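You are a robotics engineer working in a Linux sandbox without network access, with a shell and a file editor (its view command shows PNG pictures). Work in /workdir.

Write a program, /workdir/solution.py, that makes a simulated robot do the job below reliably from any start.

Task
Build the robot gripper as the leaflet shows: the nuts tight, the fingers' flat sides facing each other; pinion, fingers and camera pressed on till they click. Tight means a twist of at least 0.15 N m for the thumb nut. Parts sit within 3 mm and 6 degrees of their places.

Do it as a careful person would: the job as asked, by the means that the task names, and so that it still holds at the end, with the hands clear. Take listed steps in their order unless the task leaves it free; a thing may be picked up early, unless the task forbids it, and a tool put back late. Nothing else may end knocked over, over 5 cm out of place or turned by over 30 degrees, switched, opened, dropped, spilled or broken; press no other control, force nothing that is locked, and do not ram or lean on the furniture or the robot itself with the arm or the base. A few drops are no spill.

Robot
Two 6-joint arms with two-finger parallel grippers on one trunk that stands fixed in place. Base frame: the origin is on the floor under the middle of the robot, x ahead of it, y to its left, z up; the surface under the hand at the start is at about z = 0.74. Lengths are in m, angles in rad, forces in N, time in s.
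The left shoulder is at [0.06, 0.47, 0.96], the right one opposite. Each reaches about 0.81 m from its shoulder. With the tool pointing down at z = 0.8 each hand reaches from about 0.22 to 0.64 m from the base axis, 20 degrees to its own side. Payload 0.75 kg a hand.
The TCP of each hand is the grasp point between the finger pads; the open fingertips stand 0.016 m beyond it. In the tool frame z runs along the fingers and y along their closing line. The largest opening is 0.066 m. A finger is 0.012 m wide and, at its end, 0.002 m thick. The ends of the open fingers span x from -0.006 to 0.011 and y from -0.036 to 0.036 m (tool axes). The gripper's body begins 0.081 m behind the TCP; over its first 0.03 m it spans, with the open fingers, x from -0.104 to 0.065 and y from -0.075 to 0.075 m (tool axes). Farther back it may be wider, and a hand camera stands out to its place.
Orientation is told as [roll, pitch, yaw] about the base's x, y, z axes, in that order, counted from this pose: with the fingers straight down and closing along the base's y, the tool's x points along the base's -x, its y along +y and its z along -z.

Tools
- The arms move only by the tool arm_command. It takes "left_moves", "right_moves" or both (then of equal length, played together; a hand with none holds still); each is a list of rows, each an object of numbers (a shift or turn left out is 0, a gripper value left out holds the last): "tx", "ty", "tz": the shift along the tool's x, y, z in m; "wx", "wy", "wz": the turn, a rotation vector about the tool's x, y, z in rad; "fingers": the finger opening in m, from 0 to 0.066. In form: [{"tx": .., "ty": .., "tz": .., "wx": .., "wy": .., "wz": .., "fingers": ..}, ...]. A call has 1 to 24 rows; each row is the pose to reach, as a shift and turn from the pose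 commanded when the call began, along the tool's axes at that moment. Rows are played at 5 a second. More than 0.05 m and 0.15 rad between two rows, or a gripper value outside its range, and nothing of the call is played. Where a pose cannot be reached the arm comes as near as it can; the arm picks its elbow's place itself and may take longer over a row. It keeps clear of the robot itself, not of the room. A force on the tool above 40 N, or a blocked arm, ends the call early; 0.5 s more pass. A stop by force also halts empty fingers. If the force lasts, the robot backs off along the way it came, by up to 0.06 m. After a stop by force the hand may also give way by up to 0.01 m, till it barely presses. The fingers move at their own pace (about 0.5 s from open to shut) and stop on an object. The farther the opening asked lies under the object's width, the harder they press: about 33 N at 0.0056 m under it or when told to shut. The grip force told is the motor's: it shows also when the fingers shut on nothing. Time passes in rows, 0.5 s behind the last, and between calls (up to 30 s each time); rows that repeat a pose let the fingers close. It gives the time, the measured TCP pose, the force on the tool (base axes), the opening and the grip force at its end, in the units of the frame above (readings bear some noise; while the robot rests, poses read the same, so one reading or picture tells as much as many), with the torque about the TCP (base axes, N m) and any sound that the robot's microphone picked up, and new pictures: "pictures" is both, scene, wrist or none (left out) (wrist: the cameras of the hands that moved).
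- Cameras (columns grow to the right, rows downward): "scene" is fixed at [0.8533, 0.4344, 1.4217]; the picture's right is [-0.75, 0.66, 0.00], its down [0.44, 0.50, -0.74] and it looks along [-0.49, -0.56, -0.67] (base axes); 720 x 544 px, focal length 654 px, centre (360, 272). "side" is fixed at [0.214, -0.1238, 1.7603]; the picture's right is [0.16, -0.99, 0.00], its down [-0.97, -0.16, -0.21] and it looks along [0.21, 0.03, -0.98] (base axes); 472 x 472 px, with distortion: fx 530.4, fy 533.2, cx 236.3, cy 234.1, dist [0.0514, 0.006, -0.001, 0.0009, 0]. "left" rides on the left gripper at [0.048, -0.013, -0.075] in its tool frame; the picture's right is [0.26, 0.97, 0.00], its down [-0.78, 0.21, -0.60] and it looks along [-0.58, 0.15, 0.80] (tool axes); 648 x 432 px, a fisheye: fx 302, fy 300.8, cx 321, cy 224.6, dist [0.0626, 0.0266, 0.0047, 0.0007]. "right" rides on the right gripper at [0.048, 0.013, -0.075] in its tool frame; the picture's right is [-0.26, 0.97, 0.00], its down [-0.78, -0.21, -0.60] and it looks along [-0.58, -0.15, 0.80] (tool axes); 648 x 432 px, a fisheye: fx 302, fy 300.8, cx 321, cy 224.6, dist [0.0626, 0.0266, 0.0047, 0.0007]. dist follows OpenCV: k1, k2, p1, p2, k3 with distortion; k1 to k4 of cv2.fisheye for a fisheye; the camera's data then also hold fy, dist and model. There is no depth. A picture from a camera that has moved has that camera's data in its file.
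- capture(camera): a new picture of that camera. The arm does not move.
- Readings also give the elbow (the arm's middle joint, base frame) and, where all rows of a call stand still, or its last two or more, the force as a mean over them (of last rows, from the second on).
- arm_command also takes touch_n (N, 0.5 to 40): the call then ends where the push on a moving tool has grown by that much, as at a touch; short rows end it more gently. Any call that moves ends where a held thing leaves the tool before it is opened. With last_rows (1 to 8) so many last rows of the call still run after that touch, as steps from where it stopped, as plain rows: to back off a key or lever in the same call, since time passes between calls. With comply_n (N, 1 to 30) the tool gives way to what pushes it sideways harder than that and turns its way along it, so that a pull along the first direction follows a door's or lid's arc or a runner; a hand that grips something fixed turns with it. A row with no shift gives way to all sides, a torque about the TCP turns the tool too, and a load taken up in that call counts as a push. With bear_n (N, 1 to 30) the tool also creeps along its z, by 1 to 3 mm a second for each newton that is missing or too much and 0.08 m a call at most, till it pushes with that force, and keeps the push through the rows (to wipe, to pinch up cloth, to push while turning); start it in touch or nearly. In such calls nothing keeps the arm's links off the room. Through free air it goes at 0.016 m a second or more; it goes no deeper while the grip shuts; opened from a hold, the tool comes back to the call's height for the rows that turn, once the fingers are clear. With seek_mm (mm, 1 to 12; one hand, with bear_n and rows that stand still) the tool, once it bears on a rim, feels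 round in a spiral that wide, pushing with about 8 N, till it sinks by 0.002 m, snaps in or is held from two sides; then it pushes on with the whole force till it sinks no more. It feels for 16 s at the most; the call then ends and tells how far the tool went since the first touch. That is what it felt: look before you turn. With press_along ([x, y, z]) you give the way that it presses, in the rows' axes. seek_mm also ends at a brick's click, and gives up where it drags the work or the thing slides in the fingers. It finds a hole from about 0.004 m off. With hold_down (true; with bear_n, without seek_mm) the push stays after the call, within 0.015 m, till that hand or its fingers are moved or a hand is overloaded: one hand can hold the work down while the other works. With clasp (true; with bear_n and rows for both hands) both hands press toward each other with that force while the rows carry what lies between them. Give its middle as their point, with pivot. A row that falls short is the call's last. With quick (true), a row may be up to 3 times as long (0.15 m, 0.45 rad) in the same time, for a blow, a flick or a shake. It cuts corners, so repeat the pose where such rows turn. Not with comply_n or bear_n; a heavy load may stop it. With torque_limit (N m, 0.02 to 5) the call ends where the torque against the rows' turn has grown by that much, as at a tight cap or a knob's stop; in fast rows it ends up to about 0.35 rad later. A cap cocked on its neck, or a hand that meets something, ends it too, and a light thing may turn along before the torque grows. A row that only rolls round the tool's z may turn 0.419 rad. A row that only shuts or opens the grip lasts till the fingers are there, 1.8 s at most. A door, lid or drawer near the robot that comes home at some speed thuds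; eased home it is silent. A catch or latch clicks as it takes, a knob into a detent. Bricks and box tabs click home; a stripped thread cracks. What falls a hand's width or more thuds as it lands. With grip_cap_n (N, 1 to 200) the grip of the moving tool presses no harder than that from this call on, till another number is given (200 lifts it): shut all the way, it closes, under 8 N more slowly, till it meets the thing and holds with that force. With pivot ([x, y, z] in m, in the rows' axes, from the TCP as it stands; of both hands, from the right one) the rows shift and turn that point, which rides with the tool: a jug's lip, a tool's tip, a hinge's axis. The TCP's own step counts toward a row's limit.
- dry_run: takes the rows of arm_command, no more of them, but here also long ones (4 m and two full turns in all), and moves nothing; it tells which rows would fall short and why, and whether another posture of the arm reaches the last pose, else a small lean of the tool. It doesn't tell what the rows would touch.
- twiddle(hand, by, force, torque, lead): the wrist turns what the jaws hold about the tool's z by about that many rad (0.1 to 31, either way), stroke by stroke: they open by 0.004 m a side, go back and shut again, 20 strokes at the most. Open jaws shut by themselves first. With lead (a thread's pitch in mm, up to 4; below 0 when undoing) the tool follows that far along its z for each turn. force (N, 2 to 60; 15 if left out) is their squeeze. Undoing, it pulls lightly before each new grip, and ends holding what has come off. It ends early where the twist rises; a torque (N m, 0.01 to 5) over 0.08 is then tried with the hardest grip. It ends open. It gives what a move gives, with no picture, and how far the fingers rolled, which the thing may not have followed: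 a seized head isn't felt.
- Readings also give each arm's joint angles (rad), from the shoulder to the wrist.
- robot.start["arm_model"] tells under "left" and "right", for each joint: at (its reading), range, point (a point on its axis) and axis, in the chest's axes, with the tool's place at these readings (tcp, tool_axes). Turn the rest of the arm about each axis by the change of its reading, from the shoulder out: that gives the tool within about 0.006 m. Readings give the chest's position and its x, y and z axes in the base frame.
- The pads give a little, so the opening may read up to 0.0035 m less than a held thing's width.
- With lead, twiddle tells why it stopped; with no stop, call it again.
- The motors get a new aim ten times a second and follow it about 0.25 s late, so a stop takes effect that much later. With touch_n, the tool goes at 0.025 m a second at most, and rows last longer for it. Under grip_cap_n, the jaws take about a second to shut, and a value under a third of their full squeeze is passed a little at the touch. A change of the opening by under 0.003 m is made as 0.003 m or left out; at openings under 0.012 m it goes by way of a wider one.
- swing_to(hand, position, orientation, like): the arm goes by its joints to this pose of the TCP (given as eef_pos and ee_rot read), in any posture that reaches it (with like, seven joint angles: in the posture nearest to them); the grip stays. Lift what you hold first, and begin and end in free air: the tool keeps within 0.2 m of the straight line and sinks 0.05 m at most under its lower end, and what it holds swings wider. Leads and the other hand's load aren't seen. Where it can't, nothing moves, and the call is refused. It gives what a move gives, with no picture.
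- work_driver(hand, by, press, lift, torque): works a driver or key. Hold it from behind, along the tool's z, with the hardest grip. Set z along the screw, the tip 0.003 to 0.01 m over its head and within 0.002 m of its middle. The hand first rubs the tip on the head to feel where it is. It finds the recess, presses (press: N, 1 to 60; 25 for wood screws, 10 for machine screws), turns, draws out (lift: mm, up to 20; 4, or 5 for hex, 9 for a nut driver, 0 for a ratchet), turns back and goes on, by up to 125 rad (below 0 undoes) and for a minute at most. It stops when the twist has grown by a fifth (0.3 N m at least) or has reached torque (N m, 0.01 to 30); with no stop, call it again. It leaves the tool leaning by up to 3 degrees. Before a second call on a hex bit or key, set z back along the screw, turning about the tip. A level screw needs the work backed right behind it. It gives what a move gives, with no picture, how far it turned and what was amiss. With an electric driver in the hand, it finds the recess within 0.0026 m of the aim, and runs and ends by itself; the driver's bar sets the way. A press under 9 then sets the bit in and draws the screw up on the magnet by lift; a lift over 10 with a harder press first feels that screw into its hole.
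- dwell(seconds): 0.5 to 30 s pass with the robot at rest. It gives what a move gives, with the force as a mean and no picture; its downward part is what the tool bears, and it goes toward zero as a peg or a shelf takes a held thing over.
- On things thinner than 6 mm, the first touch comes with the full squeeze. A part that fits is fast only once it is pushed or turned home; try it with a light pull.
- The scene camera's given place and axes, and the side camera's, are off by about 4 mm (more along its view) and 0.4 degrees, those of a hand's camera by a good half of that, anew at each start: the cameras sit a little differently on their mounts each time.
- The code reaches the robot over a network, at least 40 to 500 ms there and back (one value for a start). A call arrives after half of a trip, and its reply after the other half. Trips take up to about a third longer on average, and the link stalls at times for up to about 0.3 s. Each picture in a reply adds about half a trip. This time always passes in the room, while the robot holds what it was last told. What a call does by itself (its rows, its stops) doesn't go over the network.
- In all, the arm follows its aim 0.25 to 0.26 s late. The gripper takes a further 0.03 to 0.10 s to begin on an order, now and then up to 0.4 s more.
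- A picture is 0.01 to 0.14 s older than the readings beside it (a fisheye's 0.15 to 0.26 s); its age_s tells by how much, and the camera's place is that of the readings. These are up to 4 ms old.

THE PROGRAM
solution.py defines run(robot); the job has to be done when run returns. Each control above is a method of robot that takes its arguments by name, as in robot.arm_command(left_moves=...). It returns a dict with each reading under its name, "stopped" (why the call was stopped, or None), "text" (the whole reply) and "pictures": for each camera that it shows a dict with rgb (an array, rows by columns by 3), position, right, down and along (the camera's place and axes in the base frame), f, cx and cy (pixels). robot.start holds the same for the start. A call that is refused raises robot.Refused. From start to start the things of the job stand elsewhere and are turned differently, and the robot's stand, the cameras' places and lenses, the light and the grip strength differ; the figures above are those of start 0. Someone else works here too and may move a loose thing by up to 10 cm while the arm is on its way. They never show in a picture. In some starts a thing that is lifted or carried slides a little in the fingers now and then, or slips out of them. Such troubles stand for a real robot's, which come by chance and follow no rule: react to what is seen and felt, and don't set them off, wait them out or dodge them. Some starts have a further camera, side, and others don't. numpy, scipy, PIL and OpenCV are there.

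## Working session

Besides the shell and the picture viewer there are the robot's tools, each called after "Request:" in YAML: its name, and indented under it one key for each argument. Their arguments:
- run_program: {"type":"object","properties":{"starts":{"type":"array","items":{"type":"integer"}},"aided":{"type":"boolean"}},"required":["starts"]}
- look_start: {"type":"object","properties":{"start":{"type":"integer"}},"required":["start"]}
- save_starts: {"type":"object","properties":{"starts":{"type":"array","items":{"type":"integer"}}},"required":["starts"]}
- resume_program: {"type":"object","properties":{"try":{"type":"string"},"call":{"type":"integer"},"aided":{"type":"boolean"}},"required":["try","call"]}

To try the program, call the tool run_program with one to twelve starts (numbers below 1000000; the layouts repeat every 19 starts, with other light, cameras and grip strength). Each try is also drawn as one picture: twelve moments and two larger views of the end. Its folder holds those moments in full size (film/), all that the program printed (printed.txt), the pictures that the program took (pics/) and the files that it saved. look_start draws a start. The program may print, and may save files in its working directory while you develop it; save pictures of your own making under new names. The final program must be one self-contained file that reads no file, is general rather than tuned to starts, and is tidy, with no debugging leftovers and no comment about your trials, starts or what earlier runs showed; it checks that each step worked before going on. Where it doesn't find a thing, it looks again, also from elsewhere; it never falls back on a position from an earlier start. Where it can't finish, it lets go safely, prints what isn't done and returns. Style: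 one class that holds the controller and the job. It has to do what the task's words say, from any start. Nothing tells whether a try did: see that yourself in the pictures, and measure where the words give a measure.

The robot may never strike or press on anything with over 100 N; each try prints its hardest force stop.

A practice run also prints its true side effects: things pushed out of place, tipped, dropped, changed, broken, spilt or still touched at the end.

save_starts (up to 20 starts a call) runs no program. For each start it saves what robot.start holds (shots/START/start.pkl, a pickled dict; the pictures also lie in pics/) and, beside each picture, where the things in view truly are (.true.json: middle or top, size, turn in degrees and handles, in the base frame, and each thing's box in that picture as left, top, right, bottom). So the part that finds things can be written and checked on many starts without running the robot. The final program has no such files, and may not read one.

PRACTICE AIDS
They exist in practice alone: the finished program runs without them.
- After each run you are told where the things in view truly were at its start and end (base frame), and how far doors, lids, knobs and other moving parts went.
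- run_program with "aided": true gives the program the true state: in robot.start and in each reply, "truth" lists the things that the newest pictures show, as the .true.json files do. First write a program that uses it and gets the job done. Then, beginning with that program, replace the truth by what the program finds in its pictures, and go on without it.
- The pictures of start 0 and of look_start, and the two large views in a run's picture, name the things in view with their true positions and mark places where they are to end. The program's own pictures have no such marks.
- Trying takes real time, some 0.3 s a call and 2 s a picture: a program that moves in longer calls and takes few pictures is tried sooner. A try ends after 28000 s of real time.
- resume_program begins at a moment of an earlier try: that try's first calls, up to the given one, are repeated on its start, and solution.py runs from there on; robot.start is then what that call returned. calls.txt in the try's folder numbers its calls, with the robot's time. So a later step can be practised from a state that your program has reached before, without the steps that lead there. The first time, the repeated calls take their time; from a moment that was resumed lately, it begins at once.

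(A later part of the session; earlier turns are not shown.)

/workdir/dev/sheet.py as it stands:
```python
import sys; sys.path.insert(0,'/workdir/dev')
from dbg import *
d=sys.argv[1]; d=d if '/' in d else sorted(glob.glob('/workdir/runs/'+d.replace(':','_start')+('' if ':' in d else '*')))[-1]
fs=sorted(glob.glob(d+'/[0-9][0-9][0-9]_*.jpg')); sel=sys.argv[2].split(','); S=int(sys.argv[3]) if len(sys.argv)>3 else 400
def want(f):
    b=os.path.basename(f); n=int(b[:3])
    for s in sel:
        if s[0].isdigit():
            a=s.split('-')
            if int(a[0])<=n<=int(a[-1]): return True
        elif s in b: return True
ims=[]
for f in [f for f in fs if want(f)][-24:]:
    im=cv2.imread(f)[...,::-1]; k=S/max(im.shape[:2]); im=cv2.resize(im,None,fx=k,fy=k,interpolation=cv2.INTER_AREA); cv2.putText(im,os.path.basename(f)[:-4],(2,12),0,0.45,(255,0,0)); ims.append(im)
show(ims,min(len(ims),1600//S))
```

Request:
run_program:
  starts: [1,2,3,4,5,7,8,10,11,12,13,17]

```text
start 1: the program ran to its end; ended at 2417 s after 819 calls; force stops 0; side effects: none; picture: runs/035_start1/film.png
truly, at the start (base frame, m): servo middle [0.569, 0.023, 0.776], turned -12.0 degrees; rack track middle [0.39, 0.254, 0.758], turned 120.0 degrees; rack middle [0.366, -0.229, 0.763], turned -174.0 degrees; keeper strip middle [0.506, 0.215, 0.764], turned -90.0 degrees; fingertip pad middle [0.484, -0.101, 0.761], turned -32.0 degrees; rack middle [0.313, -0.333, 0.763], turned 71.0 degrees; keeper strip middle [0.552, 0.215, 0.764], turned -90.0 degrees; fingertip pad middle [0.385, -0.29, 0.761], turned 174.0 degrees; pinion middle [0.362, 0.382, 0.748], turned -176.0 degrees; finger middle [0.433, -0.155, 0.782], turned -90.0 degrees; finger middle [0.433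, -0.21, 0.782], turned -90.0 degrees; thumb nut middle [0.468, -0.373, 0.748], turned 99.0 degrees; thumb nut middle [0.576, -0.174, 0.758], turned -94.0 degrees; thumb nut middle [0.557, -0.075, 0.758], turned -79.0 degrees; thumb nut middle [0.507, -0.344, 0.758], turned 103.0 degrees; wrist camera middle [0.416, 0.124, 0.771], turned -71.0 degrees
truly, at the end (base frame, m): servo middle [0.465, -0.01, 0.782], turned -90.0 degrees; rack track middle [0.465, 0.0, 0.8], turned -90.0 degrees; rack middle [0.47, -0.01, 0.811], turned 90.0 degrees; keeper strip middle [0.487, 0.0, 0.809], turned 90.0 degrees; fingertip pad middle [0.465, 0.029, 0.874], turned 90.0 degrees; rack middle [0.46, 0.012, 0.811], turned -90.0 degrees; keeper strip middle [0.442, 0.001, 0.809], turned 90.0 degrees; fingertip pad middle [0.465, -0.027, 0.874], turned 90.0 degrees; pinion middle [0.465, 0.001, 0.809], turned -46.0 degrees; finger middle [0.465, -0.031, 0.848], turned 90.0 degrees; finger middle [0.465, 0.033, 0.848], turned -90.0 degrees; thumb nut middle [0.442, -0.061, 0.819], turned 39.0 degrees; thumb nut middle [0.487, -0.062, 0.819], turned -112.0 degrees; thumb nut middle [0.487, 0.062, 0.819], turned -110.0 degrees; thumb nut middle [0.442, 0.063, 0.819], turned -163.0 degrees; wrist camera middle [0.416, 0.001, 0.781], turned -90.0 degrees
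done 16 troubles 3 calls 819 time 2417

start 2: the program ran to its end; ended at 2007 s after 664 calls; force stops 0; side effects: none; picture: runs/035_start2/film.png
truly, at the start (base frame, m): servo middle [0.552, -0.09, 0.776], turned -47.0 degrees; rack track middle [0.325, -0.013, 0.758], turned 81.0 degrees; rack middle [0.355, -0.255, 0.763], turned 104.0 degrees; keeper strip middle [0.506, 0.115, 0.764], turned -90.0 degrees; fingertip pad middle [0.309, -0.353, 0.761], turned -86.0 degrees; rack middle [0.585, -0.407, 0.763], turned -22.0 degrees; keeper strip middle [0.552, 0.115, 0.764], turned -90.0 degrees; fingertip pad middle [0.594, -0.362, 0.749], turned 86.0 degrees; pinion middle [0.377, 0.191, 0.758], turned 111.0 degrees; finger middle [0.433, -0.255, 0.782], turned -90.0 degrees; finger middle [0.433, -0.31, 0.782], turned -90.0 degrees; thumb nut middle [0.497, -0.229, 0.758], turned -56.0 degrees; thumb nut middle [0.45, -0.418, 0.758], turned 49.0 degrees; thumb nut middle [0.488, -0.346, 0.758], turned 152.0 degrees; thumb nut middle [0.354, -0.444, 0.758], turned -118.0 degrees; wrist camera middle [0.491, 0.229, 0.771], turned -134.0 degrees
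truly, at the end (base frame, m): servo middle [0.464, -0.111, 0.782], turned -90.0 degrees; rack track middle [0.464, -0.099, 0.8], turned -90.0 degrees; rack middle [0.469, -0.111, 0.811], turned 90.0 degrees; keeper strip middle [0.441, -0.099, 0.809], turned -90.0 degrees; fingertip pad middle [0.464, -0.128, 0.874], turned 90.0 degrees; rack middle [0.46, -0.088, 0.811], turned -90.0 degrees; keeper strip middle [0.486, -0.1, 0.809], turned -90.0 degrees; fingertip pad middle [0.465, -0.072, 0.874], turned 90.0 degrees; pinion middle [0.464, -0.1, 0.809], turned 112.0 degrees; finger middle [0.464, -0.132, 0.848], turned 90.0 degrees; finger middle [0.464, -0.067, 0.848], turned -90.0 degrees; thumb nut middle [0.486, -0.037, 0.819], turned 89.0 degrees; thumb nut middle [0.441, -0.038, 0.819], turned 130.0 degrees; thumb nut middle [0.487, -0.161, 0.819], turned 122.0 degrees; thumb nut middle [0.442, -0.162, 0.819], turned -133.0 degrees; wrist camera middle [0.415, -0.1, 0.781], turned 90.0 degrees
done 16 troubles 1 calls 664 time 2007

start 3: the program ran to its end; ended at 2481 s after 785 calls; force stops 0; side effects: none; picture: runs/035_start3/film.png
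truly, at the start (base frame, m): servo middle [0.423, 0.075, 0.776], turned 177.0 degrees; rack track middle [0.33, 0.123, 0.758], turned -90.0 degrees; rack middle [0.326, -0.254, 0.763], turned 150.0 degrees; keeper strip middle [0.506, 0.165, 0.764], turned -90.0 degrees; fingertip pad middle [0.376, -0.324, 0.761], turned 41.0 degrees; rack middle [0.367, -0.158, 0.763], turned -1.0 degrees; keeper strip middle [0.552, 0.165, 0.764], turned -90.0 degrees; fingertip pad middle [0.558, -0.357, 0.761], turned -171.0 degrees; pinion middle [0.5, 0.284, 0.758], turned 6.0 degrees; finger middle [0.433, -0.205, 0.782], turned -90.0 degrees; finger middle [0.433, -0.26, 0.782], turned -90.0 degrees; thumb nut middle [0.314, -0.399, 0.758], turned -112.0 degrees; thumb nut middle [0.501, -0.162, 0.758], turned -11.0 degrees; thumb nut middle [0.369, -0.101, 0.758], turned -106.0 degrees; thumb nut middle [0.588, -0.21, 0.751], turned 119.0 degrees; wrist camera middle [0.461, 0.197, 0.771], turned -116.0 degrees
truly, at the end (base frame, m): servo middle [0.465, -0.061, 0.782], turned -90.0 degrees; rack track middle [0.466, -0.051, 0.8], turned -90.0 degrees; rack middle [0.461, -0.038, 0.811], turned -90.0 degrees; keeper strip middle [0.443, -0.05, 0.809], turned -90.0 degrees; fingertip pad middle [0.465, -0.079, 0.874], turned -91.0 degrees; rack middle [0.47, -0.062, 0.811], turned 90.0 degrees; keeper strip middle [0.488, -0.051, 0.809], turned -90.0 degrees; fingertip pad middle [0.465, -0.021, 0.874], turned -90.0 degrees; pinion middle [0.465, -0.05, 0.809], turned -86.0 degrees; finger middle [0.465, -0.083, 0.848], turned 89.0 degrees; finger middle [0.465, -0.017, 0.848], turned -90.0 degrees; thumb nut middle [0.443, -0.112, 0.819], turned -130.0 degrees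; thumb nut middle [0.488, -0.112, 0.819], turned 30.0 degrees; thumb nut middle [0.488, 0.012, 0.819], turned 28.0 degrees; thumb nut middle [0.443, 0.012, 0.819], turned 92.0 degrees; wrist camera middle [0.416, -0.05, 0.781], turned 90.0 degrees
done 16 troubles 2 calls 785 time 2481

start 4: the program ran to its end; ended at 1790 s after 667 calls; force stops 0; side effects: none; picture: runs/035_start4/film.png
truly, at the start (base frame, m): servo middle [0.566, 0.211, 0.776], turned -162.0 degrees; rack track middle [0.39, 0.471, 0.757], turned 75.0 degrees; rack middle [0.373, -0.065, 0.763], turned 100.0 degrees; keeper strip middle [0.506, 0.315, 0.764], turned -90.0 degrees; fingertip pad middle [0.533, 0.075, 0.761], turned 82.0 degrees; rack middle [0.324, 0.08, 0.763], turned -128.0 degrees; keeper strip middle [0.552, 0.315, 0.764], turned -90.0 degrees; fingertip pad middle [0.324, -0.16, 0.761], turned -101.0 degrees; pinion middle [0.52, 0.422, 0.758], turned -47.0 degrees; finger middle [0.433, -0.055, 0.782], turned -90.0 degrees; finger middle [0.433, -0.11, 0.782], turned -90.0 degrees; thumb nut middle [0.416, 0.0, 0.758], turned 85.0 degrees; thumb nut middle [0.476, -0.197, 0.758], turned 18.0 degrees; thumb nut middle [0.47, -0.094, 0.758], turned -18.0 degrees; thumb nut middle [0.289, -0.09, 0.758], turned 172.0 degrees; wrist camera middle [0.413, 0.311, 0.771], turned 138.0 degrees
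truly, at the end (base frame, m): servo middle [0.464, 0.089, 0.782], turned -90.0 degrees; rack track middle [0.465, 0.1, 0.8], turned -90.0 degrees; rack middle [0.46, 0.11, 0.811], turned -90.0 degrees; keeper strip middle [0.487, 0.1, 0.809], turned 90.0 degrees; fingertip pad middle [0.464, 0.073, 0.874], turned 90.0 degrees; rack middle [0.469, 0.09, 0.811], turned 90.0 degrees; keeper strip middle [0.442, 0.1, 0.809], turned -90.0 degrees; fingertip pad middle [0.465, 0.127, 0.874], turned 90.0 degrees; pinion middle [0.464, 0.1, 0.809], turned -46.0 degrees; finger middle [0.465, 0.069, 0.848], turned 90.0 degrees; finger middle [0.464, 0.131, 0.848], turned -90.0 degrees; thumb nut middle [0.487, 0.162, 0.819], turned 150.0 degrees; thumb nut middle [0.442, 0.038, 0.819], turned 82.0 degrees; thumb nut middle [0.487, 0.038, 0.819], turned -95.0 degrees; thumb nut middle [0.442, 0.162, 0.819], turned -93.0 degrees; wrist camera middle [0.415, 0.1, 0.78], turned 90.0 degrees
done 16 troubles 2 calls 667 time 1790

start 5: the program ran to its end; ended at 1320 s after 422 calls; force stops 0; side effects: grip nut0 is still touched; picture: runs/035_start5/film.png
truly, at the start (base frame, m): servo middle [0.444, 0.032, 0.776], turned -175.0 degrees; rack track middle [0.348, 0.213, 0.758], turned -101.0 degrees; rack middle [0.562, -0.385, 0.763], turned -75.0 degrees; keeper strip middle [0.506, 0.115, 0.764], turned -90.0 degrees; fingertip pad middle [0.344, -0.221, 0.761], turned -52.0 degrees; rack middle [0.465, -0.352, 0.763], turned 14.0 degrees; keeper strip middle [0.552, 0.115, 0.764], turned -90.0 degrees; fingertip pad middle [0.387, -0.36, 0.761], turned -72.0 degrees; pinion middle [0.457, 0.133, 0.758], turned -112.0 degrees; finger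 middle [0.433, -0.255, 0.782], turned -90.0 degrees; finger middle [0.433, -0.31, 0.782], turned -90.0 degrees; thumb nut middle [0.525, -0.213, 0.758], turned 46.0 degrees; thumb nut middle [0.554, -0.109, 0.758], turned -105.0 degrees; thumb nut middle [0.373, -0.448, 0.758], turned -84.0 degrees; thumb nut middle [0.321, -0.453, 0.758], turned -81.0 degrees; wrist camera middle [0.583, -0.039, 0.761], turned -86.0 degrees
truly, at the end (base frame, m): servo middle [0.559, -0.057, 0.787], turned 5.0 degrees; rack track middle [0.549, -0.056, 0.805], turned -175.0 degrees; rack middle [0.553, -0.058, 0.817], turned 5.0 degrees; keeper strip middle [0.548, -0.032, 0.813], turned 5.0 degrees; fingertip pad middle [0.345, -0.221, 0.761], turned -52.0 degrees; rack middle [0.566, -0.048, 0.815], turned -175.0 degrees; keeper strip middle [0.552, -0.077, 0.817], turned 5.0 degrees; fingertip pad middle [0.387, -0.359, 0.761], turned -72.0 degrees; pinion middle [0.55, -0.055, 0.815], turned -17.0 degrees; finger middle [0.433, -0.255, 0.782], turned -90.0 degrees; finger middle [0.433, -0.31, 0.782], turned -90.0 degrees; thumb nut middle [0.487, -0.037, 0.832], turned -36.0 degrees; thumb nut middle [0.535, -0.17, 0.758], turned -101.0 degrees; thumb nut middle [0.484, -0.363, 0.758], turned 87.0 degrees; thumb nut middle [0.547, -0.411, 0.758], turned 173.0 degrees; wrist camera middle [0.528, -0.288, 0.771], turned 0.0 degrees
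done 7 troubles 9 calls 422 time 1320

start 7: the program ran to its end; ended at 1582 s after 416 calls; force stops 0; side effects: none; picture: runs/035_start7/film.png
truly, at the start (base frame, m): servo middle [0.31, -0.126, 0.776], turned -43.0 degrees; rack track middle [0.298, 0.065, 0.758], turned -90.0 degrees; rack middle [0.418, -0.506, 0.757], turned 125.0 degrees; keeper strip middle [0.456, 0.065, 0.764], turned -90.0 degrees; fingertip pad middle [0.258, -0.329, 0.761], turned 156.0 degrees; rack middle [0.559, -0.446, 0.754], turned -46.0 degrees; keeper strip middle [0.502, 0.065, 0.764], turned -90.0 degrees; fingertip pad middle [0.295, -0.396, 0.761], turned -94.0 degrees; pinion middle [0.471, -0.058, 0.758], turned -67.0 degrees; finger middle [0.383, -0.305, 0.782], turned -90.0 degrees; finger middle [0.383, -0.36, 0.782], turned -90.0 degrees; thumb nut middle [0.344, -0.399, 0.758], turned -9.0 degrees; thumb nut middle [0.508, -0.191, 0.758], turned -15.0 degrees; thumb nut middle [0.475, -0.116, 0.758], turned 40.0 degrees; thumb nut middle [0.303, -0.197, 0.758], turned -84.0 degrees; wrist camera middle [0.306, 0.191, 0.771], turned 28.0 degrees
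truly, at the end (base frame, m): servo middle [0.413, -0.161, 0.782], turned -90.0 degrees; rack track middle [0.414, -0.151, 0.8], turned -90.0 degrees; rack middle [0.418, -0.161, 0.811], turned 90.0 degrees; keeper strip middle [0.456, 0.065, 0.764], turned -90.0 degrees; fingertip pad middle [0.258, -0.329, 0.761], turned 156.0 degrees; rack middle [0.562, -0.446, 0.754], turned -47.0 degrees; keeper strip middle [0.502, 0.065, 0.764], turned -90.0 degrees; fingertip pad middle [0.295, -0.396, 0.761], turned -94.0 degrees; pinion middle [0.413, -0.15, 0.809], turned -55.0 degrees; finger middle [0.383, -0.305, 0.782], turned -90.0 degrees; finger middle [0.383, -0.36, 0.782], turned -90.0 degrees; thumb nut middle [0.344, -0.399, 0.758], turned -9.0 degrees; thumb nut middle [0.508, -0.191, 0.758], turned -15.0 degrees; thumb nut middle [0.458, -0.332, 0.758], turned 40.0 degrees; thumb nut middle [0.303, -0.197, 0.758], turned -84.0 degrees; wrist camera middle [0.306, 0.191, 0.771], turned 28.0 degrees
done 4 troubles 9 calls 416 time 1582

start 8: the program ran to its end; ended at 2133 s after 700 calls; force stops 0; side effects: none; picture: runs/035_start8/film.png
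truly, at the start (base frame, m): servo middle [0.418, 0.178, 0.776], turned -108.0 degrees; rack track middle [0.353, 0.242, 0.758], turned 87.0 degrees; rack middle [0.316, -0.068, 0.763], turned -39.0 degrees; keeper strip middle [0.506, 0.115, 0.764], turned -90.0 degrees; fingertip pad middle [0.482, -0.258, 0.761], turned 41.0 degrees; rack middle [0.508, -0.361, 0.763], turned -163.0 degrees; keeper strip middle [0.552, 0.115, 0.764], turned -90.0 degrees; fingertip pad middle [0.604, -0.446, 0.749], turned 103.0 degrees; pinion middle [0.404, 0.016, 0.758], turned -102.0 degrees; finger middle [0.433, -0.255, 0.782], turned -90.0 degrees; finger middle [0.433, -0.31, 0.782], turned -90.0 degrees; thumb nut middle [0.356, -0.192, 0.758], turned 46.0 degrees; thumb nut middle [0.532, -0.055, 0.758], turned -99.0 degrees; thumb nut middle [0.536, -0.104, 0.758], turned 51.0 degrees; thumb nut middle [0.388, -0.361, 0.758], turned 80.0 degrees; wrist camera middle [0.466, 0.301, 0.751], turned 32.0 degrees
truly, at the end (base frame, m): servo middle [0.464, -0.11, 0.782], turned -90.0 degrees; rack track middle [0.464, -0.099, 0.8], turned 91.0 degrees; rack middle [0.469, -0.109, 0.811], turned 91.0 degrees; keeper strip middle [0.487, -0.099, 0.809], turned 90.0 degrees; fingertip pad middle [0.465, -0.125, 0.874], turned -89.0 degrees; rack middle [0.459, -0.088, 0.811], turned -90.0 degrees; keeper strip middle [0.441, -0.1, 0.809], turned -90.0 degrees; fingertip pad middle [0.464, -0.071, 0.874], turned 90.0 degrees; pinion middle [0.464, -0.099, 0.809], turned -104.0 degrees; finger middle [0.465, -0.13, 0.848], turned 91.0 degrees; finger middle [0.464, -0.067, 0.848], turned -90.0 degrees; thumb nut middle [0.487, -0.161, 0.819], turned 37.0 degrees;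 thumb nut middle [0.441, -0.037, 0.819], turned -18.0 degrees; thumb nut middle [0.486, -0.037, 0.819], turned 69.0 degrees; thumb nut middle [0.442, -0.161, 0.819], turned 123.0 degrees; wrist camera middle [0.415, -0.1, 0.781], turned -90.0 degrees
done 16 troubles 2 calls 700 time 2133

start 10: the program ran to its end; ended at 2641 s after 857 calls; force stops 0; side effects: none; picture: runs/035_start10/film.png
truly, at the start (base frame, m): servo middle [0.378, 0.052, 0.776], turned 35.0 degrees; rack track middle [0.426, 0.402, 0.758], turned -102.0 degrees; rack middle [0.384, -0.179, 0.763], turned -19.0 degrees; keeper strip middle [0.556, 0.265, 0.764], turned -90.0 degrees; fingertip pad middle [0.405, -0.03, 0.761], turned -58.0 degrees; rack middle [0.397, -0.297, 0.763], turned -123.0 degrees; keeper strip middle [0.602, 0.265, 0.764], turned -90.0 degrees; fingertip pad middle [0.397, -0.062, 0.761], turned 84.0 degrees; pinion middle [0.376, 0.157, 0.758], turned -113.0 degrees; finger middle [0.483, -0.105, 0.782], turned -90.0 degrees; finger middle [0.483, -0.16, 0.782], turned -90.0 degrees; thumb nut middle [0.618, 0.012, 0.758], turned 161.0 degrees; thumb nut middle [0.426, -0.113, 0.758], turned -83.0 degrees; thumb nut middle [0.618, -0.166, 0.758], turned -13.0 degrees; thumb nut middle [0.622, -0.269, 0.758], turned 139.0 degrees; wrist camera middle [0.622, 0.142, 0.771], turned -139.0 degrees
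truly, at the end (base frame, m): servo middle [0.515, 0.039, 0.782], turned -90.0 degrees; rack track middle [0.515, 0.05, 0.8], turned -90.0 degrees; rack middle [0.52, 0.039, 0.811], turned 90.0 degrees; keeper strip middle [0.538, 0.05, 0.809], turned -90.0 degrees; fingertip pad middle [0.515, 0.023, 0.874], turned -90.0 degrees; rack middle [0.511, 0.06, 0.811], turned -90.0 degrees; keeper strip middle [0.493, 0.05, 0.809], turned -90.0 degrees; fingertip pad middle [0.515, 0.077, 0.874], turned 90.0 degrees; pinion middle [0.515, 0.05, 0.809], turned -24.0 degrees; finger middle [0.515, 0.018, 0.848], turned 90.0 degrees; finger middle [0.515, 0.081, 0.848], turned -89.0 degrees; thumb nut middle [0.538, 0.111, 0.819], turned -179.0 degrees; thumb nut middle [0.538, -0.013, 0.819], turned 27.0 degrees; thumb nut middle [0.493, 0.112, 0.819], turned 72.0 degrees; thumb nut middle [0.493, -0.012, 0.819], turned -154.0 degrees; wrist camera middle [0.466, 0.05, 0.781], turned 90.0 degrees
done 16 troubles 2 calls 857 time 2641

start 11: the program ran to its end; ended at 1806 s after 637 calls; force stops 2, the hardest at 40 N; side effects: grip finger1 is still touched; picture: runs/035_start11/film.png
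truly, at the start (base frame, m): servo middle [0.373, 0.054, 0.776], turned 89.0 degrees; rack track middle [0.331, 0.192, 0.758], turned -100.0 degrees; rack middle [0.321, -0.012, 0.763], turned 166.0 degrees; keeper strip middle [0.506, 0.315, 0.764], turned -90.0 degrees; fingertip pad middle [0.324, 0.069, 0.761], turned 119.0 degrees; rack middle [0.347, -0.235, 0.763], turned -156.0 degrees; keeper strip middle [0.552, 0.315, 0.764], turned -90.0 degrees; fingertip pad middle [0.372, -0.077, 0.761], turned 166.0 degrees; pinion middle [0.558, 0.479, 0.748], turned -78.0 degrees; finger middle [0.433, -0.055, 0.782], turned -90.0 degrees; finger middle [0.433, -0.11, 0.782], turned -90.0 degrees; thumb nut middle [0.489, -0.004, 0.758], turned -155.0 degrees; thumb nut middle [0.523, -0.275, 0.75], turned 3.0 degrees; thumb nut middle [0.307, -0.151, 0.758], turned -161.0 degrees; thumb nut middle [0.474, -0.147, 0.758], turned -164.0 degrees; wrist camera middle [0.458, 0.293, 0.771], turned -42.0 degrees
truly, at the end (base frame, m): servo middle [0.462, 0.09, 0.782], turned -90.0 degrees; rack track middle [0.463, 0.101, 0.8], turned 90.0 degrees; rack middle [0.467, 0.091, 0.811], turned 90.0 degrees; keeper strip middle [0.485, 0.101, 0.809], turned 90.0 degrees; fingertip pad middle [0.322, 0.071, 0.761], turned 119.0 degrees; rack middle [0.458, 0.11, 0.811], turned -90.0 degrees; keeper strip middle [0.44, 0.101, 0.809], turned -90.0 degrees; fingertip pad middle [0.369, -0.075, 0.761], turned 165.0 degrees; pinion middle [0.462, 0.101, 0.809], turned 161.0 degrees; finger middle [0.463, 0.07, 0.848], turned 90.0 degrees; finger middle [0.429, -0.108, 0.784], turned -90.0 degrees; thumb nut middle [0.485, 0.163, 0.819], turned -177.0 degrees; thumb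 nut middle [0.44, 0.163, 0.819], turned -98.0 degrees; thumb nut middle [0.484, 0.039, 0.819], turned -141.0 degrees; thumb nut middle [0.439, 0.039, 0.819], turned -175.0 degrees; wrist camera middle [0.458, 0.294, 0.771], turned -42.0 degrees
done 12 troubles 9 calls 637 time 1806

start 12: the program ran to its end; ended at 2629 s after 845 calls; force stops 0; side effects: none; picture: runs/035_start12/film.png
truly, at the start (base frame, m): servo middle [0.32, 0.038, 0.776], turned -15.0 degrees; rack track middle [0.376, 0.191, 0.758], turned -49.0 degrees; rack middle [0.531, 0.018, 0.763], turned 60.0 degrees; keeper strip middle [0.506, 0.215, 0.764], turned -90.0 degrees; fingertip pad middle [0.307, -0.347, 0.761], turned 13.0 degrees; rack middle [0.298, -0.093, 0.763], turned 89.0 degrees; keeper strip middle [0.552, 0.215, 0.764], turned -90.0 degrees; fingertip pad middle [0.472, -0.111, 0.761], turned -56.0 degrees; pinion middle [0.6, 0.104, 0.748], turned 124.0 degrees; finger middle [0.433, -0.155, 0.782], turned -90.0 degrees; finger middle [0.433, -0.21, 0.782], turned -90.0 degrees; thumb nut middle [0.46, -0.337, 0.758], turned 35.0 degrees; thumb nut middle [0.548, -0.229, 0.758], turned -22.0 degrees; thumb nut middle [0.383, -0.123, 0.758], turned -115.0 degrees; thumb nut middle [0.62, -0.337, 0.748], turned 36.0 degrees; wrist camera middle [0.531, 0.322, 0.771], turned 163.0 degrees
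truly, at the end (base frame, m): servo middle [0.464, -0.011, 0.782], turned -90.0 degrees; rack track middle [0.464, 0.0, 0.8], turned 90.0 degrees; rack middle [0.469, -0.01, 0.811], turned 90.0 degrees; keeper strip middle [0.487, -0.001, 0.809], turned 90.0 degrees; fingertip pad middle [0.308, -0.347, 0.761], turned 13.0 degrees; rack middle [0.46, 0.008, 0.811], turned -90.0 degrees; keeper strip middle [0.442, 0.0, 0.809], turned -90.0 degrees; fingertip pad middle [0.473, -0.111, 0.761], turned -56.0 degrees; pinion middle [0.464, 0.0, 0.809], turned -14.0 degrees; finger middle [0.434, -0.155, 0.782], turned -90.0 degrees; finger middle [0.434, -0.21, 0.782], turned -90.0 degrees; thumb nut middle [0.442, 0.062, 0.819], turned 151.0 degrees; thumb nut middle [0.486, -0.062, 0.819], turned 93.0 degrees; thumb nut middle [0.487, 0.062, 0.819], turned -113.0 degrees; thumb nut middle [0.62, -0.337, 0.748], turned 36.0 degrees; wrist camera middle [0.532, 0.321, 0.771], turned 163.0 degrees
done 10 troubles 9 calls 845 time 2629

start 13: the program ran to its end; ended at 2046 s after 599 calls; force stops 0; side effects: none; picture: runs/035_start13/film.png
truly, at the start (base frame, m): servo middle [0.352, -0.091, 0.776], turned 10.0 degrees; rack track middle [0.349, 0.191, 0.758], turned -47.0 degrees; rack middle [0.322, -0.188, 0.763], turned 4.0 degrees; keeper strip middle [0.506, 0.115, 0.764], turned -90.0 degrees; fingertip pad middle [0.394, -0.399, 0.761], turned 37.0 degrees; rack middle [0.401, -0.214, 0.763], turned 163.0 degrees; keeper strip middle [0.552, 0.115, 0.764], turned -90.0 degrees; fingertip pad middle [0.304, -0.313, 0.761], turned 4.0 degrees; pinion middle [0.455, 0.128, 0.758], turned 25.0 degrees; finger middle [0.433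, -0.255, 0.782], turned -90.0 degrees; finger middle [0.433, -0.31, 0.782], turned -90.0 degrees; thumb nut middle [0.474, -0.374, 0.758], turned -23.0 degrees; thumb nut middle [0.528, -0.179, 0.758], turned 170.0 degrees; thumb nut middle [0.605, -0.121, 0.748], turned 73.0 degrees; thumb nut middle [0.393, -0.456, 0.758], turned -168.0 degrees; wrist camera middle [0.566, -0.076, 0.771], turned -137.0 degrees
truly, at the end (base frame, m): servo middle [0.464, -0.11, 0.782], turned -90.0 degrees; rack track middle [0.464, -0.099, 0.8], turned -90.0 degrees; rack middle [0.46, -0.087, 0.811], turned -90.0 degrees; keeper strip middle [0.442, -0.099, 0.809], turned -91.0 degrees; fingertip pad middle [0.395, -0.398, 0.761], turned 37.0 degrees; rack middle [0.468, -0.107, 0.811], turned 90.0 degrees; keeper strip middle [0.487, -0.099, 0.809], turned -90.0 degrees; fingertip pad middle [0.305, -0.312, 0.761], turned 4.0 degrees; pinion middle [0.464, -0.099, 0.809], turned 26.0 degrees; finger middle [0.434, -0.254, 0.782], turned -90.0 degrees; finger middle [0.434, -0.309, 0.782], turned -90.0 degrees; thumb nut middle [0.486, -0.161, 0.819], turned -43.0 degrees; thumb nut middle [0.487, -0.037, 0.819], turned -94.0 degrees; thumb nut middle [0.605, -0.121, 0.748], turned 73.0 degrees; thumb nut middle [0.442, -0.037, 0.819], turned -30.0 degrees; wrist camera middle [0.519, -0.298, 0.771], turned 89.0 degrees
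done 10 troubles 9 calls 599 time 2046

start 17: the program ran to its end; ended at 2136 s after 714 calls; force stops 1, the hardest at 40 N; side effects: none; picture: runs/035_start17/film.png
truly, at the start (base frame, m): servo middle [0.331, -0.031, 0.776], turned 92.0 degrees; rack track middle [0.317, 0.27, 0.758], turned 81.0 degrees; rack middle [0.404, -0.261, 0.763], turned 30.0 degrees; keeper strip middle [0.506, 0.215, 0.764], turned -90.0 degrees; fingertip pad middle [0.483, -0.3, 0.761], turned 6.0 degrees; rack middle [0.364, -0.332, 0.763], turned -170.0 degrees; keeper strip middle [0.552, 0.215, 0.764], turned -90.0 degrees; fingertip pad middle [0.596, -0.023, 0.746], turned 108.0 degrees; pinion middle [0.309, 0.019, 0.758], turned -149.0 degrees; finger middle [0.433, -0.155, 0.782], turned -90.0 degrees; finger middle [0.433, -0.21, 0.782], turned -90.0 degrees; thumb nut middle [0.551, 0.046, 0.758], turned 120.0 degrees; thumb nut middle [0.49, -0.238, 0.758], turned -124.0 degrees; thumb nut middle [0.331, -0.278, 0.758], turned -71.0 degrees; thumb nut middle [0.549, -0.375, 0.75], turned 175.0 degrees; wrist camera middle [0.388, 0.193, 0.771], turned 138.0 degrees
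truly, at the end (base frame, m): servo middle [0.464, -0.011, 0.782], turned -89.0 degrees; rack track middle [0.464, 0.001, 0.8], turned -90.0 degrees; rack middle [0.468, -0.01, 0.811], turned 90.0 degrees; keeper strip middle [0.441, 0.0, 0.809], turned 90.0 degrees; fingertip pad middle [0.463, -0.026, 0.874], turned -90.0 degrees; rack middle [0.459, 0.008, 0.811], turned -90.0 degrees; keeper strip middle [0.486, 0.001, 0.809], turned -90.0 degrees; fingertip pad middle [0.596, -0.023, 0.746], turned 108.0 degrees; pinion middle [0.464, 0.0, 0.809], turned 87.0 degrees; finger middle [0.464, -0.031, 0.848], turned 90.0 degrees; finger middle [0.463, 0.029, 0.848], turned -90.0 degrees; thumb nut middle [0.487, -0.062, 0.819], turned -122.0 degrees; thumb nut middle [0.441, 0.062, 0.819], turned 26.0 degrees; thumb nut middle [0.442, -0.062, 0.819], turned -22.0 degrees; wrist camera middle [0.389, 0.193, 0.771], turned 138.0 degrees; gripper leaflet middle [0.708, 0.0, 0.873], turned -90.0 degrees
done 14 troubles 9 calls 714 time 2136
```

```bash
cd /workdir; sort -k2 -n tmp/mem.txt | tail -1; for n in 1 2 3 4 5 7 8 10 11 12 13 17; do echo == $n; grep -h "TROUBLE\|CRASH" runs/035_start$n/log.txt | cut -c1-150; grep -h DONE runs/035_start$n/log.txt | tail -1; done
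```

```text
12:59:57 1728
== 1
[63 231] TROUBLE the track slipped out of the fingers
[138 467] TROUBLE the track does not go on
[721 2160] TROUBLE the pad does not go on
[812 2389] DONE 15 camera cpu 334 mem 237
== 2
[553 1698] TROUBLE the fingers did not close on the pad as they should
[637 1930] DONE 15 camera cpu 243 mem 243
== 3
[145 513] TROUBLE the pinion does not go on
[738 2331] TROUBLE the camera does not go on
[763 2400] DONE 15 camera cpu 278 mem 247
== 4
[113 333] TROUBLE the fingers did not close on the rack as they should
[119 343] TROUBLE the fingers did not close on the rack as they should
[660 1758] DONE 15 camera cpu 227 mem 243
== 5
[179 544] TROUBLE no grip takes the keeper to its place
[194 608] TROUBLE the keeper is not where it was seen
[222 690] TROUBLE the nut is not where it was seen
[275 830] TROUBLE the nut has not come down
[313 928] TROUBLE the fingers did not close on the nut as they should
[321 958] TROUBLE the nut is not on its place
[353 1074] TROUBLE the nut does not take on its stud
[375 1152] TROUBLE the nut sits badly in the fingers
[422 1320] TROUBLE the nut does not take on its stud
[220 675] DONE 6 keeper cpu 161 mem 237
== 7
[79 294] TROUBLE the fingers did not close on the pinion as they should
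[173 620] TROUBLE no rack was found
[216 795] TROUBLE no rack was found
[230 855] TROUBLE no grip takes the rack to its place
[277 1046] TROUBLE no rack was found
[322 1216] TROUBLE no rack was found
[366 1380] TROUBLE no rack was found
[412 1563] TROUBLE no rack was found
[416 1582] TROUBLE no grip takes the rack to its place
[129 446] DONE 3 rack cpu 118 mem 228
== 8
[35 167] TROUBLE the nut is not where it was seen
[50 213] TROUBLE the nut is not where it was seen
[685 2078] DONE 15 camera cpu 301 mem 254
== 10
[37 176] TROUBLE the right arm was stopped: a row fell short
[816 2524] TROUBLE the camera does not go on
[840 2584] DONE 15 camera cpu 279 mem 243
== 11
[94 309] TROUBLE the left arm was stopped: a row fell short
[97 312] TROUBLE the left arm was stopped: a row fell short
[100 314] TROUBLE the left arm was stopped: a row fell short
[103 317] TROUBLE the left arm was stopped: a row fell short
[111 345] TROUBLE the left arm was stopped: a row fell short
[163 481] TROUBLE the rack is not where it was seen
[304 906] TROUBLE the nut is not where it was seen
[635 1804] TROUBLE the left arm was stopped: stopped in row 6 (left hand): the force on the tool passed its limit at 40 N (the readings are from after
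[637 1806] TROUBLE the left arm was stopped: stopped in row 4 (left hand): the force on the tool passed its limit at 40 N (the readings are from after
[626 1780] DONE 11 finger cpu 243 mem 251
== 12
[112 391] TROUBLE the track does not go on
[171 590] TROUBLE the track does not go on
[238 774] TROUBLE the rack is not where it was seen
[629 1923] TROUBLE no nut was found
[671 2056] TROUBLE no nut was found
[716 2211] TROUBLE no nut was found
[760 2357] TROUBLE no nut was found
[803 2488] TROUBLE no nut was found
[845 2629] TROUBLE no nut was found
[587 1785] DONE 9 nut cpu 230 mem 245
== 13
[471 1520] TROUBLE no grip takes the nut to its place
[488 1590] TROUBLE no grip takes the nut to its place
[503 1652] TROUBLE no grip takes the nut to its place
[518 1710] TROUBLE no grip takes the nut to its place
[534 1774] TROUBLE no grip takes the nut to its place
[550 1840] TROUBLE no grip takes the nut to its place
[566 1907] TROUBLE no grip takes the nut to its place
[581 1972] TROUBLE no grip takes the nut to its place
[599 2046] TROUBLE no grip takes the nut to its place
[446 1423] DONE 9 nut cpu 186 mem 241
== 17
[51 196] TROUBLE the right arm was stopped: stopped in row 3 (right hand): the force on the tool passed its limit at 40 N (the readings are from after
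[77 273] TROUBLE the track is not where it was seen
[170 516] TROUBLE the keeper does not go home
[313 904] TROUBLE the nut slipped out of the fingers
[653 1926] TROUBLE no grip takes the pad to its place
[668 1980] TROUBLE no grip takes the pad to its place
[683 2028] TROUBLE no grip takes the pad to its place
[697 2079] TROUBLE no grip takes the pad to its place
[714 2136] TROUBLE no grip takes the pad to its place
[638 1875] DONE 13 pad cpu 253 mem 248
```

```bash
cd /workdir; f(){ awk -v a=$2 -v b=$3 '{n=substr($1,2)+0; if(n>=a&&n<=b)print}' runs/$1/log.txt; }; declare -f f > dev/f.sh; f 035_start5 165 314 | grep -v "   \(hold\|turned\|slider\)\|anchor\|down \|ck " | cut -c1-150
```

```text
[166 510]   assembly sup 0.70 n 536 [ 0.3 -0.3 -0.7 -0.   0.   0.3] #88
[167 513]   assembly sup 0.71 n 535 [ 0.6  0.3  0.3  0.2 -0.3  0.3] #90
[167 513] TRY keeper 1 [-1.7 -2. ] aim [0. 0.] z 5.3 [-0.4  1.2 -0.2] enc 840.3 Fz 2.4 bias [1.3 1.5 3. ] 
[168 516]   assembly sup 0.70 n 338 [ 0.6  0.3 -0.5  0.  -0.1  0.3] #92
[168 516] TRY keeper 2 [0.9 1.4] aim [0. 0.] z -1.3 [-0.1 -0.4 -0.4] enc 832.8 Fz 7.4 bias [0.8 0.8 3. ] 
[169 519]   assembly sup 0.68 n 428 [ 0.8  0.5 -0.3  0.2 -0.1  0.3] #94
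[169 519] TRY keeper 3 [0.1 0.1] aim [0. 0.] z -2.2 [-0.6  0.2  0.1] enc 832.5 Fz 5.9 bias [0.8 0.7 3. ] 
[170 522]   assembly sup 0.63 n 344 [ 0.4  0.  -0.7 -0.1  0.3  0.3] #96
[170 522] TRY keeper 4 [-0.2 -0.4] aim [ 0.  -0.2] z -2.1 [-0.3 -0.4 -0.1] enc 832.2 Fz 4.2 bias [0.8 0.7 3. ] 
[171 525]   assembly sup 0.69 n 388 [0.6 0.3 0.  0.1 0.  0.3] #98
[171 525] TRY keeper 5 [0.7 0.8] aim [0.  0.2] z -1.2 [-0.2 -0.  -0.1] enc 833.1 Fz 5.7 bias [0.6 0.6 3. ] 
[172 529]   assembly sup 0.65 n 378 [-0.4  0.2 -0.5 -0.1  0.8  0.4] #100
[172 529] TRY keeper 6 [-0.3 -0.7] aim [-0.5  0.2] z -4.3 [-0.  -0.5  0.1] enc 829.6 Fz 2.4 bias [0.5 0.8 3. ] 
[173 530] SINK left 1.1 F [-2.3 -3.5  2.9] [ 3 17 -3  3  5  1] 
[174 532]   assembly sup 0.67 n 444 [-0.3 -0.2 -0.1 -0.1  0.6  0.3] #102
[174 532] HOME [-0.6 -1.3  1. ] [ 0.2 -0.2 -0. ] F [-2.3 -1.3 -1.6] False
[177 536]   assembly sup 0.68 n 1100 [ 0.4 -0.5 -0.  -0.2 -0.2  0.3] #103
[177 536] PLACED keeper sup 0.92 n 192 fill 0.44 [-0.  -0.5  0.2] [ 0.3 -0.1  0. ] #106
[177 536] DONE 5 keeper cpu 123 mem 237
[179 544] inspect keeper 0.79 rival 0.73 tilt 17 [103. 216.  -5.] #107
[179 544] TROUBLE no grip takes the keeper to its place
[191 581] survey 9
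[193 594] inspect keeper 0.76 rival 0.00 tilt 0 [ 99. 216.   2.] #108
[194 608] hover 0.21 [-2.4 -0.7 -0.1 -0.3  0.7  1.6] #109
[194 608] TROUBLE the keeper is not where it was seen
[197 614] inspect keeper 0.97 rival 0.47 tilt 0 [ 90. 215.  14.] #110
[199 626] hover 0.98 [ 0.2  0.2  1.3  0.5 -0.6  0.1] #111
[201 630] shut left [-1.1  1.6  0.1 -0.6 -0.1  0. ] open 14.1 of 15.0 27.7
[207 642] inspect keeper 1.04 rival 0.60 tilt 0 [-126.   90.    2.] #114
[207 642] MOVE keeper right final [0, 0] elbow [np.float64(1.0), np.float64(1.03)] w 15 [0.  0.  3.5]
[209 652] hover 1.02 [ 0.6  0.2 -0.1  0.4  0.1  0. ] #115
[211 656] shut right [ 0.5 -0.7 -0.7 -0.  -0.1 -0.2] open 14.1 of 15.0 28.5
[213 661]   assembly sup 0.65 n 712 [ 0.5  1.1 -0.5  0.  -0.   0. ] #118
[214 664]   assembly sup 0.69 n 698 [ 0.5  1.  -0.3  0.1 -0.3  0.1] #120
[214 664] TRY keeper 1 [-0.9 -1.7] aim [0. 0.] z 7.7 [-0.9  0.4 -0.4] enc 840.3 Fz 2.1 bias [0.5 1.3 1.7] 
[215 667]   assembly sup 0.65 n 686 [ 0.2  1.7 -0.6  0.7 -0.   0.4] #122
[215 667] TRY keeper 2 [0.6 0.2] aim [0. 0.] z -5.1 [ 0.1 -0.6 -0.1] enc 828.0 Fz 2.9 bias [0.3 1.1 1.7] 
[216 669] SINK left 1.6 F [-2.3 -1.5  3.1] [ 2 17 -1  4  2  1] 
[217 670]   assembly sup 0.61 n 682 [ 0.3  1.1 -0.3  0.4 -0.3  0.4] #124
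[217 670] HOME [-0.5 -0.8  3.1] [-1.  -0.6 -0.4] F [ 1.1  0.8 -0.8] False
[220 675]   assembly sup 0.62 n 1363 [ 0.9  1.  -0.1  0.3 -0.1  0.3] #125
[220 675] PLACED keeper sup 0.88 n 193 fill 0.42 [-0.2 -0.8  1.4] [-0.5 -0.4  0. ] #128
[220 675] DONE 6 keeper cpu 161 mem 237
[221 679] inspect nut 0.98 rival 0.80 tilt 0 [ 91. -11.   8.] #129
[221 679] MOVE nut right final [7, 8] elbow [np.float64(0.65), np.float64(0.63)] w 22 [ 0.  0. 10.]
[222 690] hover 0.10 [-0.1 -0.1  0.  -0.1 -0.1 -0. ] #130
[222 690] TROUBLE the nut is not where it was seen
[225 694] inspect nut 0.97 rival 0.78 tilt 0 [  61. -114.    8.] #131
[225 694] MOVE nut right final [7, 8] elbow [np.float64(0.87), np.float64(0.63)] w 22 [ 0.  0. 10.]
[227 710] hover 0.94 [ 0.  -0.  -0.6 -0.4 -0.2  0. ] #132
[229 714] shut right [ 0.5 -0.3  3.5  0.1  0.2  0.1] open 19.4 of 21.5 27.5
[232 724]   assembly sup 0.62 n 533 [1.5 0.2 1.2 0.3 0.3 0.3] #135
[233 726]   assembly sup 0.59 n 529 [1.8 1.  1.  0.4 0.2 0.1] #137
[233 726] TRY nut 1 [-3.  -1.8] aim [0. 0.] z 4.4 [-0.2  0.1 -0. ] enc 841.8 Fz 3.3 bias [2.4 1.5 3.6] 
[234 729]   assembly sup 0.57 n 448 [ 1.5  0.5  1.5 -0.5  0.4  0.3] #139
[234 729] TRY nut 2 [-0.2 -0.2] aim [0. 0.] z -1.9 [ 0.9 -0.4 -0.2] enc 835.1 Fz 7.9 bias [2.5 1.7 3.6] 
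[235 732]   assembly sup 0.53 n 942 [ 1.3  0.7  0.4  0.3 -0.1 -0.2] #141
[235 732] STARTED [0.8 0.8 5.4] 4 
[239 741]   assembly sup 0.56 n 694 [ 0.8  1.8 -1.4  0.5  0.3 -0.5] #142
[239 741] PLACED nut sup 0.82 n 153 fill 0.81 [ 0.2 -0.1  0. ] [-0.2 -0.3 -0. ] #143
[244 754] STROKE right tilt 29 20 of 20 turns 0.50 False 20.5
[250 770]   creep 1 twist 0.18 q5 1.555 [  3  25 -16   8  11  18] [-0.09, -0.08, 0.12] 19.4 
[251 771]   creep 2 twist 0.03 q5 1.601 [ 3 18 -3  8  3  5] [0.06, -0.25, 0.1] 19.4 
[252 772]   creep 3 twist 0.06 q5 1.631 [  2  25 -16   9  16   8] [-0.02, -0.04, 0.13] 19.4 
[253 773]   creep 4 twist 0.01 q5 1.669 [  3  26 -16   9  18   3] [0.21, -0.16, 0.16] 19.4 
[254 775]   creep 5 twist 0.02 q5 1.701 [  5  32 -22   8  29   5] [0.11, -0.29, 0.17] 19.4 
[255 776]   creep 6 twist -0.00 q5 1.736 [  6  29 -12  10  30   2] [0.24, -0.22, 0.15] 19.4 
[256 777]   creep 7 twist -0.05 q5 1.774 [ 7 22 10 12 28 -2] [0.4, -0.19, 0.18] 19.4 
[257 778]   creep 8 twist -0.12 q5 1.813 [ -1  47 -14   9  24  -8] [0.03, 0.18, -0.02] 19.8 
[257 778] STROKE right tilt 29 20 of 20 turns 0.91 False 19.8
[262 794] STROKE right tilt 28 20 of 20 turns 1.32 False 19.4
[269 809]   creep 1 twist 0.26 q5 0.857 [  0  20 -10  -5   6  26] [0.17, 0.24, 0.28] 19.4 
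[269 809] STROKE right tilt 29 14 of 20 turns 1.61 True 19.4
[272 813]   assembly sup 0.24 n 1001 [ 3.6  2.2  0.5  0.9 -0.4 -0.4] #144
[272 813] PLACED nut sup 0.26 n 153 fill 0.23 [ 0.5  0.6 -1. ] [ 0.8 -0.8  0. ] #147
[273 820]   assembly sup 0.45 n 800 [ 0.6  2.   3.7 -0.9  0.4  0.5] #148
[273 820] PLACED nut sup 0.30 n 153 fill 0.28 [ 0.2 -1.4 -0.8] [2.2 0.6 0. ] #151
[275 830]   assembly sup 0.44 n 1668 [ 0.8  4.8  2.5  1.3  0.4 -0.4] #152
[275 830] PLACED nut sup 0.68 n 147 fill 0.67 [-0.2 -0.5  7.8] [1.2 0.3 0.1] #155
[275 830] TROUBLE the nut has not come down
[279 844]   assembly sup 0.36 n 665 [ 2.9 -0.7  4.9  0.7 -0.4  0.7] #156
[279 844] PLACED nut sup 0.22 n 153 fill 0.41 [-0.5  1.9 -1.5] [-0.9 -0.4 -0. ] #157
[280 848]   assembly sup 0.51 n 1160 [ 1.   6.2  3.1  2.7  0.7 -0.1] #158
[280 848] PLACED nut sup 0.79 n 150 fill 0.72 [ 0.4 -0.3  2.4] [ 0.5 -0.8 -0.1] #161
[284 860] STROKE right tilt 28 20 of 20 turns 2.03 False 19.4
[289 876] STROKE right tilt 29 20 of 20 turns 2.44 False 19.4
[294 891] STROKE right tilt 28 20 of 20 turns 2.86 False 19.4
[301 903]   creep 1 twist 0.06 q5 -1.391 [ 15 -21   3   3  -2   8] [-0.17, 0.02, 0.08] 0.0 
[302 904]   creep 2 twist 0.01 q5 -1.351 [ 13 -18  -2   4   3   4] [-0.2, 0.1, 0.14] 0.0 
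[303 905]   creep 3 twist 0.01 q5 -1.315 [ 13 -23   8   3  -6   3] [-0.1, 0.11, 0.07] 0.0 
[304 906]   creep 4 twist -0.03 q5 -1.276 [ 11 -24  13   5  -7   0] [0.04, -0.06, -0.08] 0.0 
[305 908]   creep 5 twist -0.01 q5 -1.242 [  8 -17   0   0   2   2] [-0.02, 0.21, 0.05] 0.0 
[306 909]   creep 6 twist 0.03 q5 -1.209 [  5 -19  11  -2  -9   5] [-0.04, 0.17, 0.08] 0.0 
[307 910]   creep 7 twist -0.10 q5 -1.163 [  0 -19   9   5  -2  -6] [-0.02, 0.2, 0.1] 0.0 
[308 912]   creep 8 twist -0.08 q5 -1.129 [  1 -19  11   8  -5  -5] [-0.1, 0.14, 0.12] 0.0 
[309 916] STROKE right tilt 29 20 of 20 turns 3.27 False 0.0
[313 928] TROUBLE the fingers did not close on the nut as they should
```

```bash
cd /workdir; . dev/f.sh; f 035_start5 239 258 | grep "turned\|anchor\|down" | cut -c1-170; python dev/sheet.py 035:5 107-110,137,139,141,142,143,144,148,152 400; ls runs/035_start5/film
```

```text
[240 743] down [ 1.9  0.6  0.8 -0.2 -0.1  0.2]
[242 746] down [-0.2 -0.1 -0.1 -0.   0.1 -0.3]
[244 754]   turned  twist 0.02 [  3  28 -24   4  14   5] [ -9.4 -12.7   2.1] [0.07, -0.19, 0.14]
[249 768]   turned  twist 0.20 [  4  25 -15   5  10  20] [ -8.1 -12.1   3.4] [-0.14, -0.17, 0.16]
00_0s.png
01_40s.png
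02_89s.png
03_155s.png
04_233s.png
05_323s.png
06_410s.png
07_572s.png
08_794s.png
09_978s.png
10_1148s.png
11_1320s.png
```

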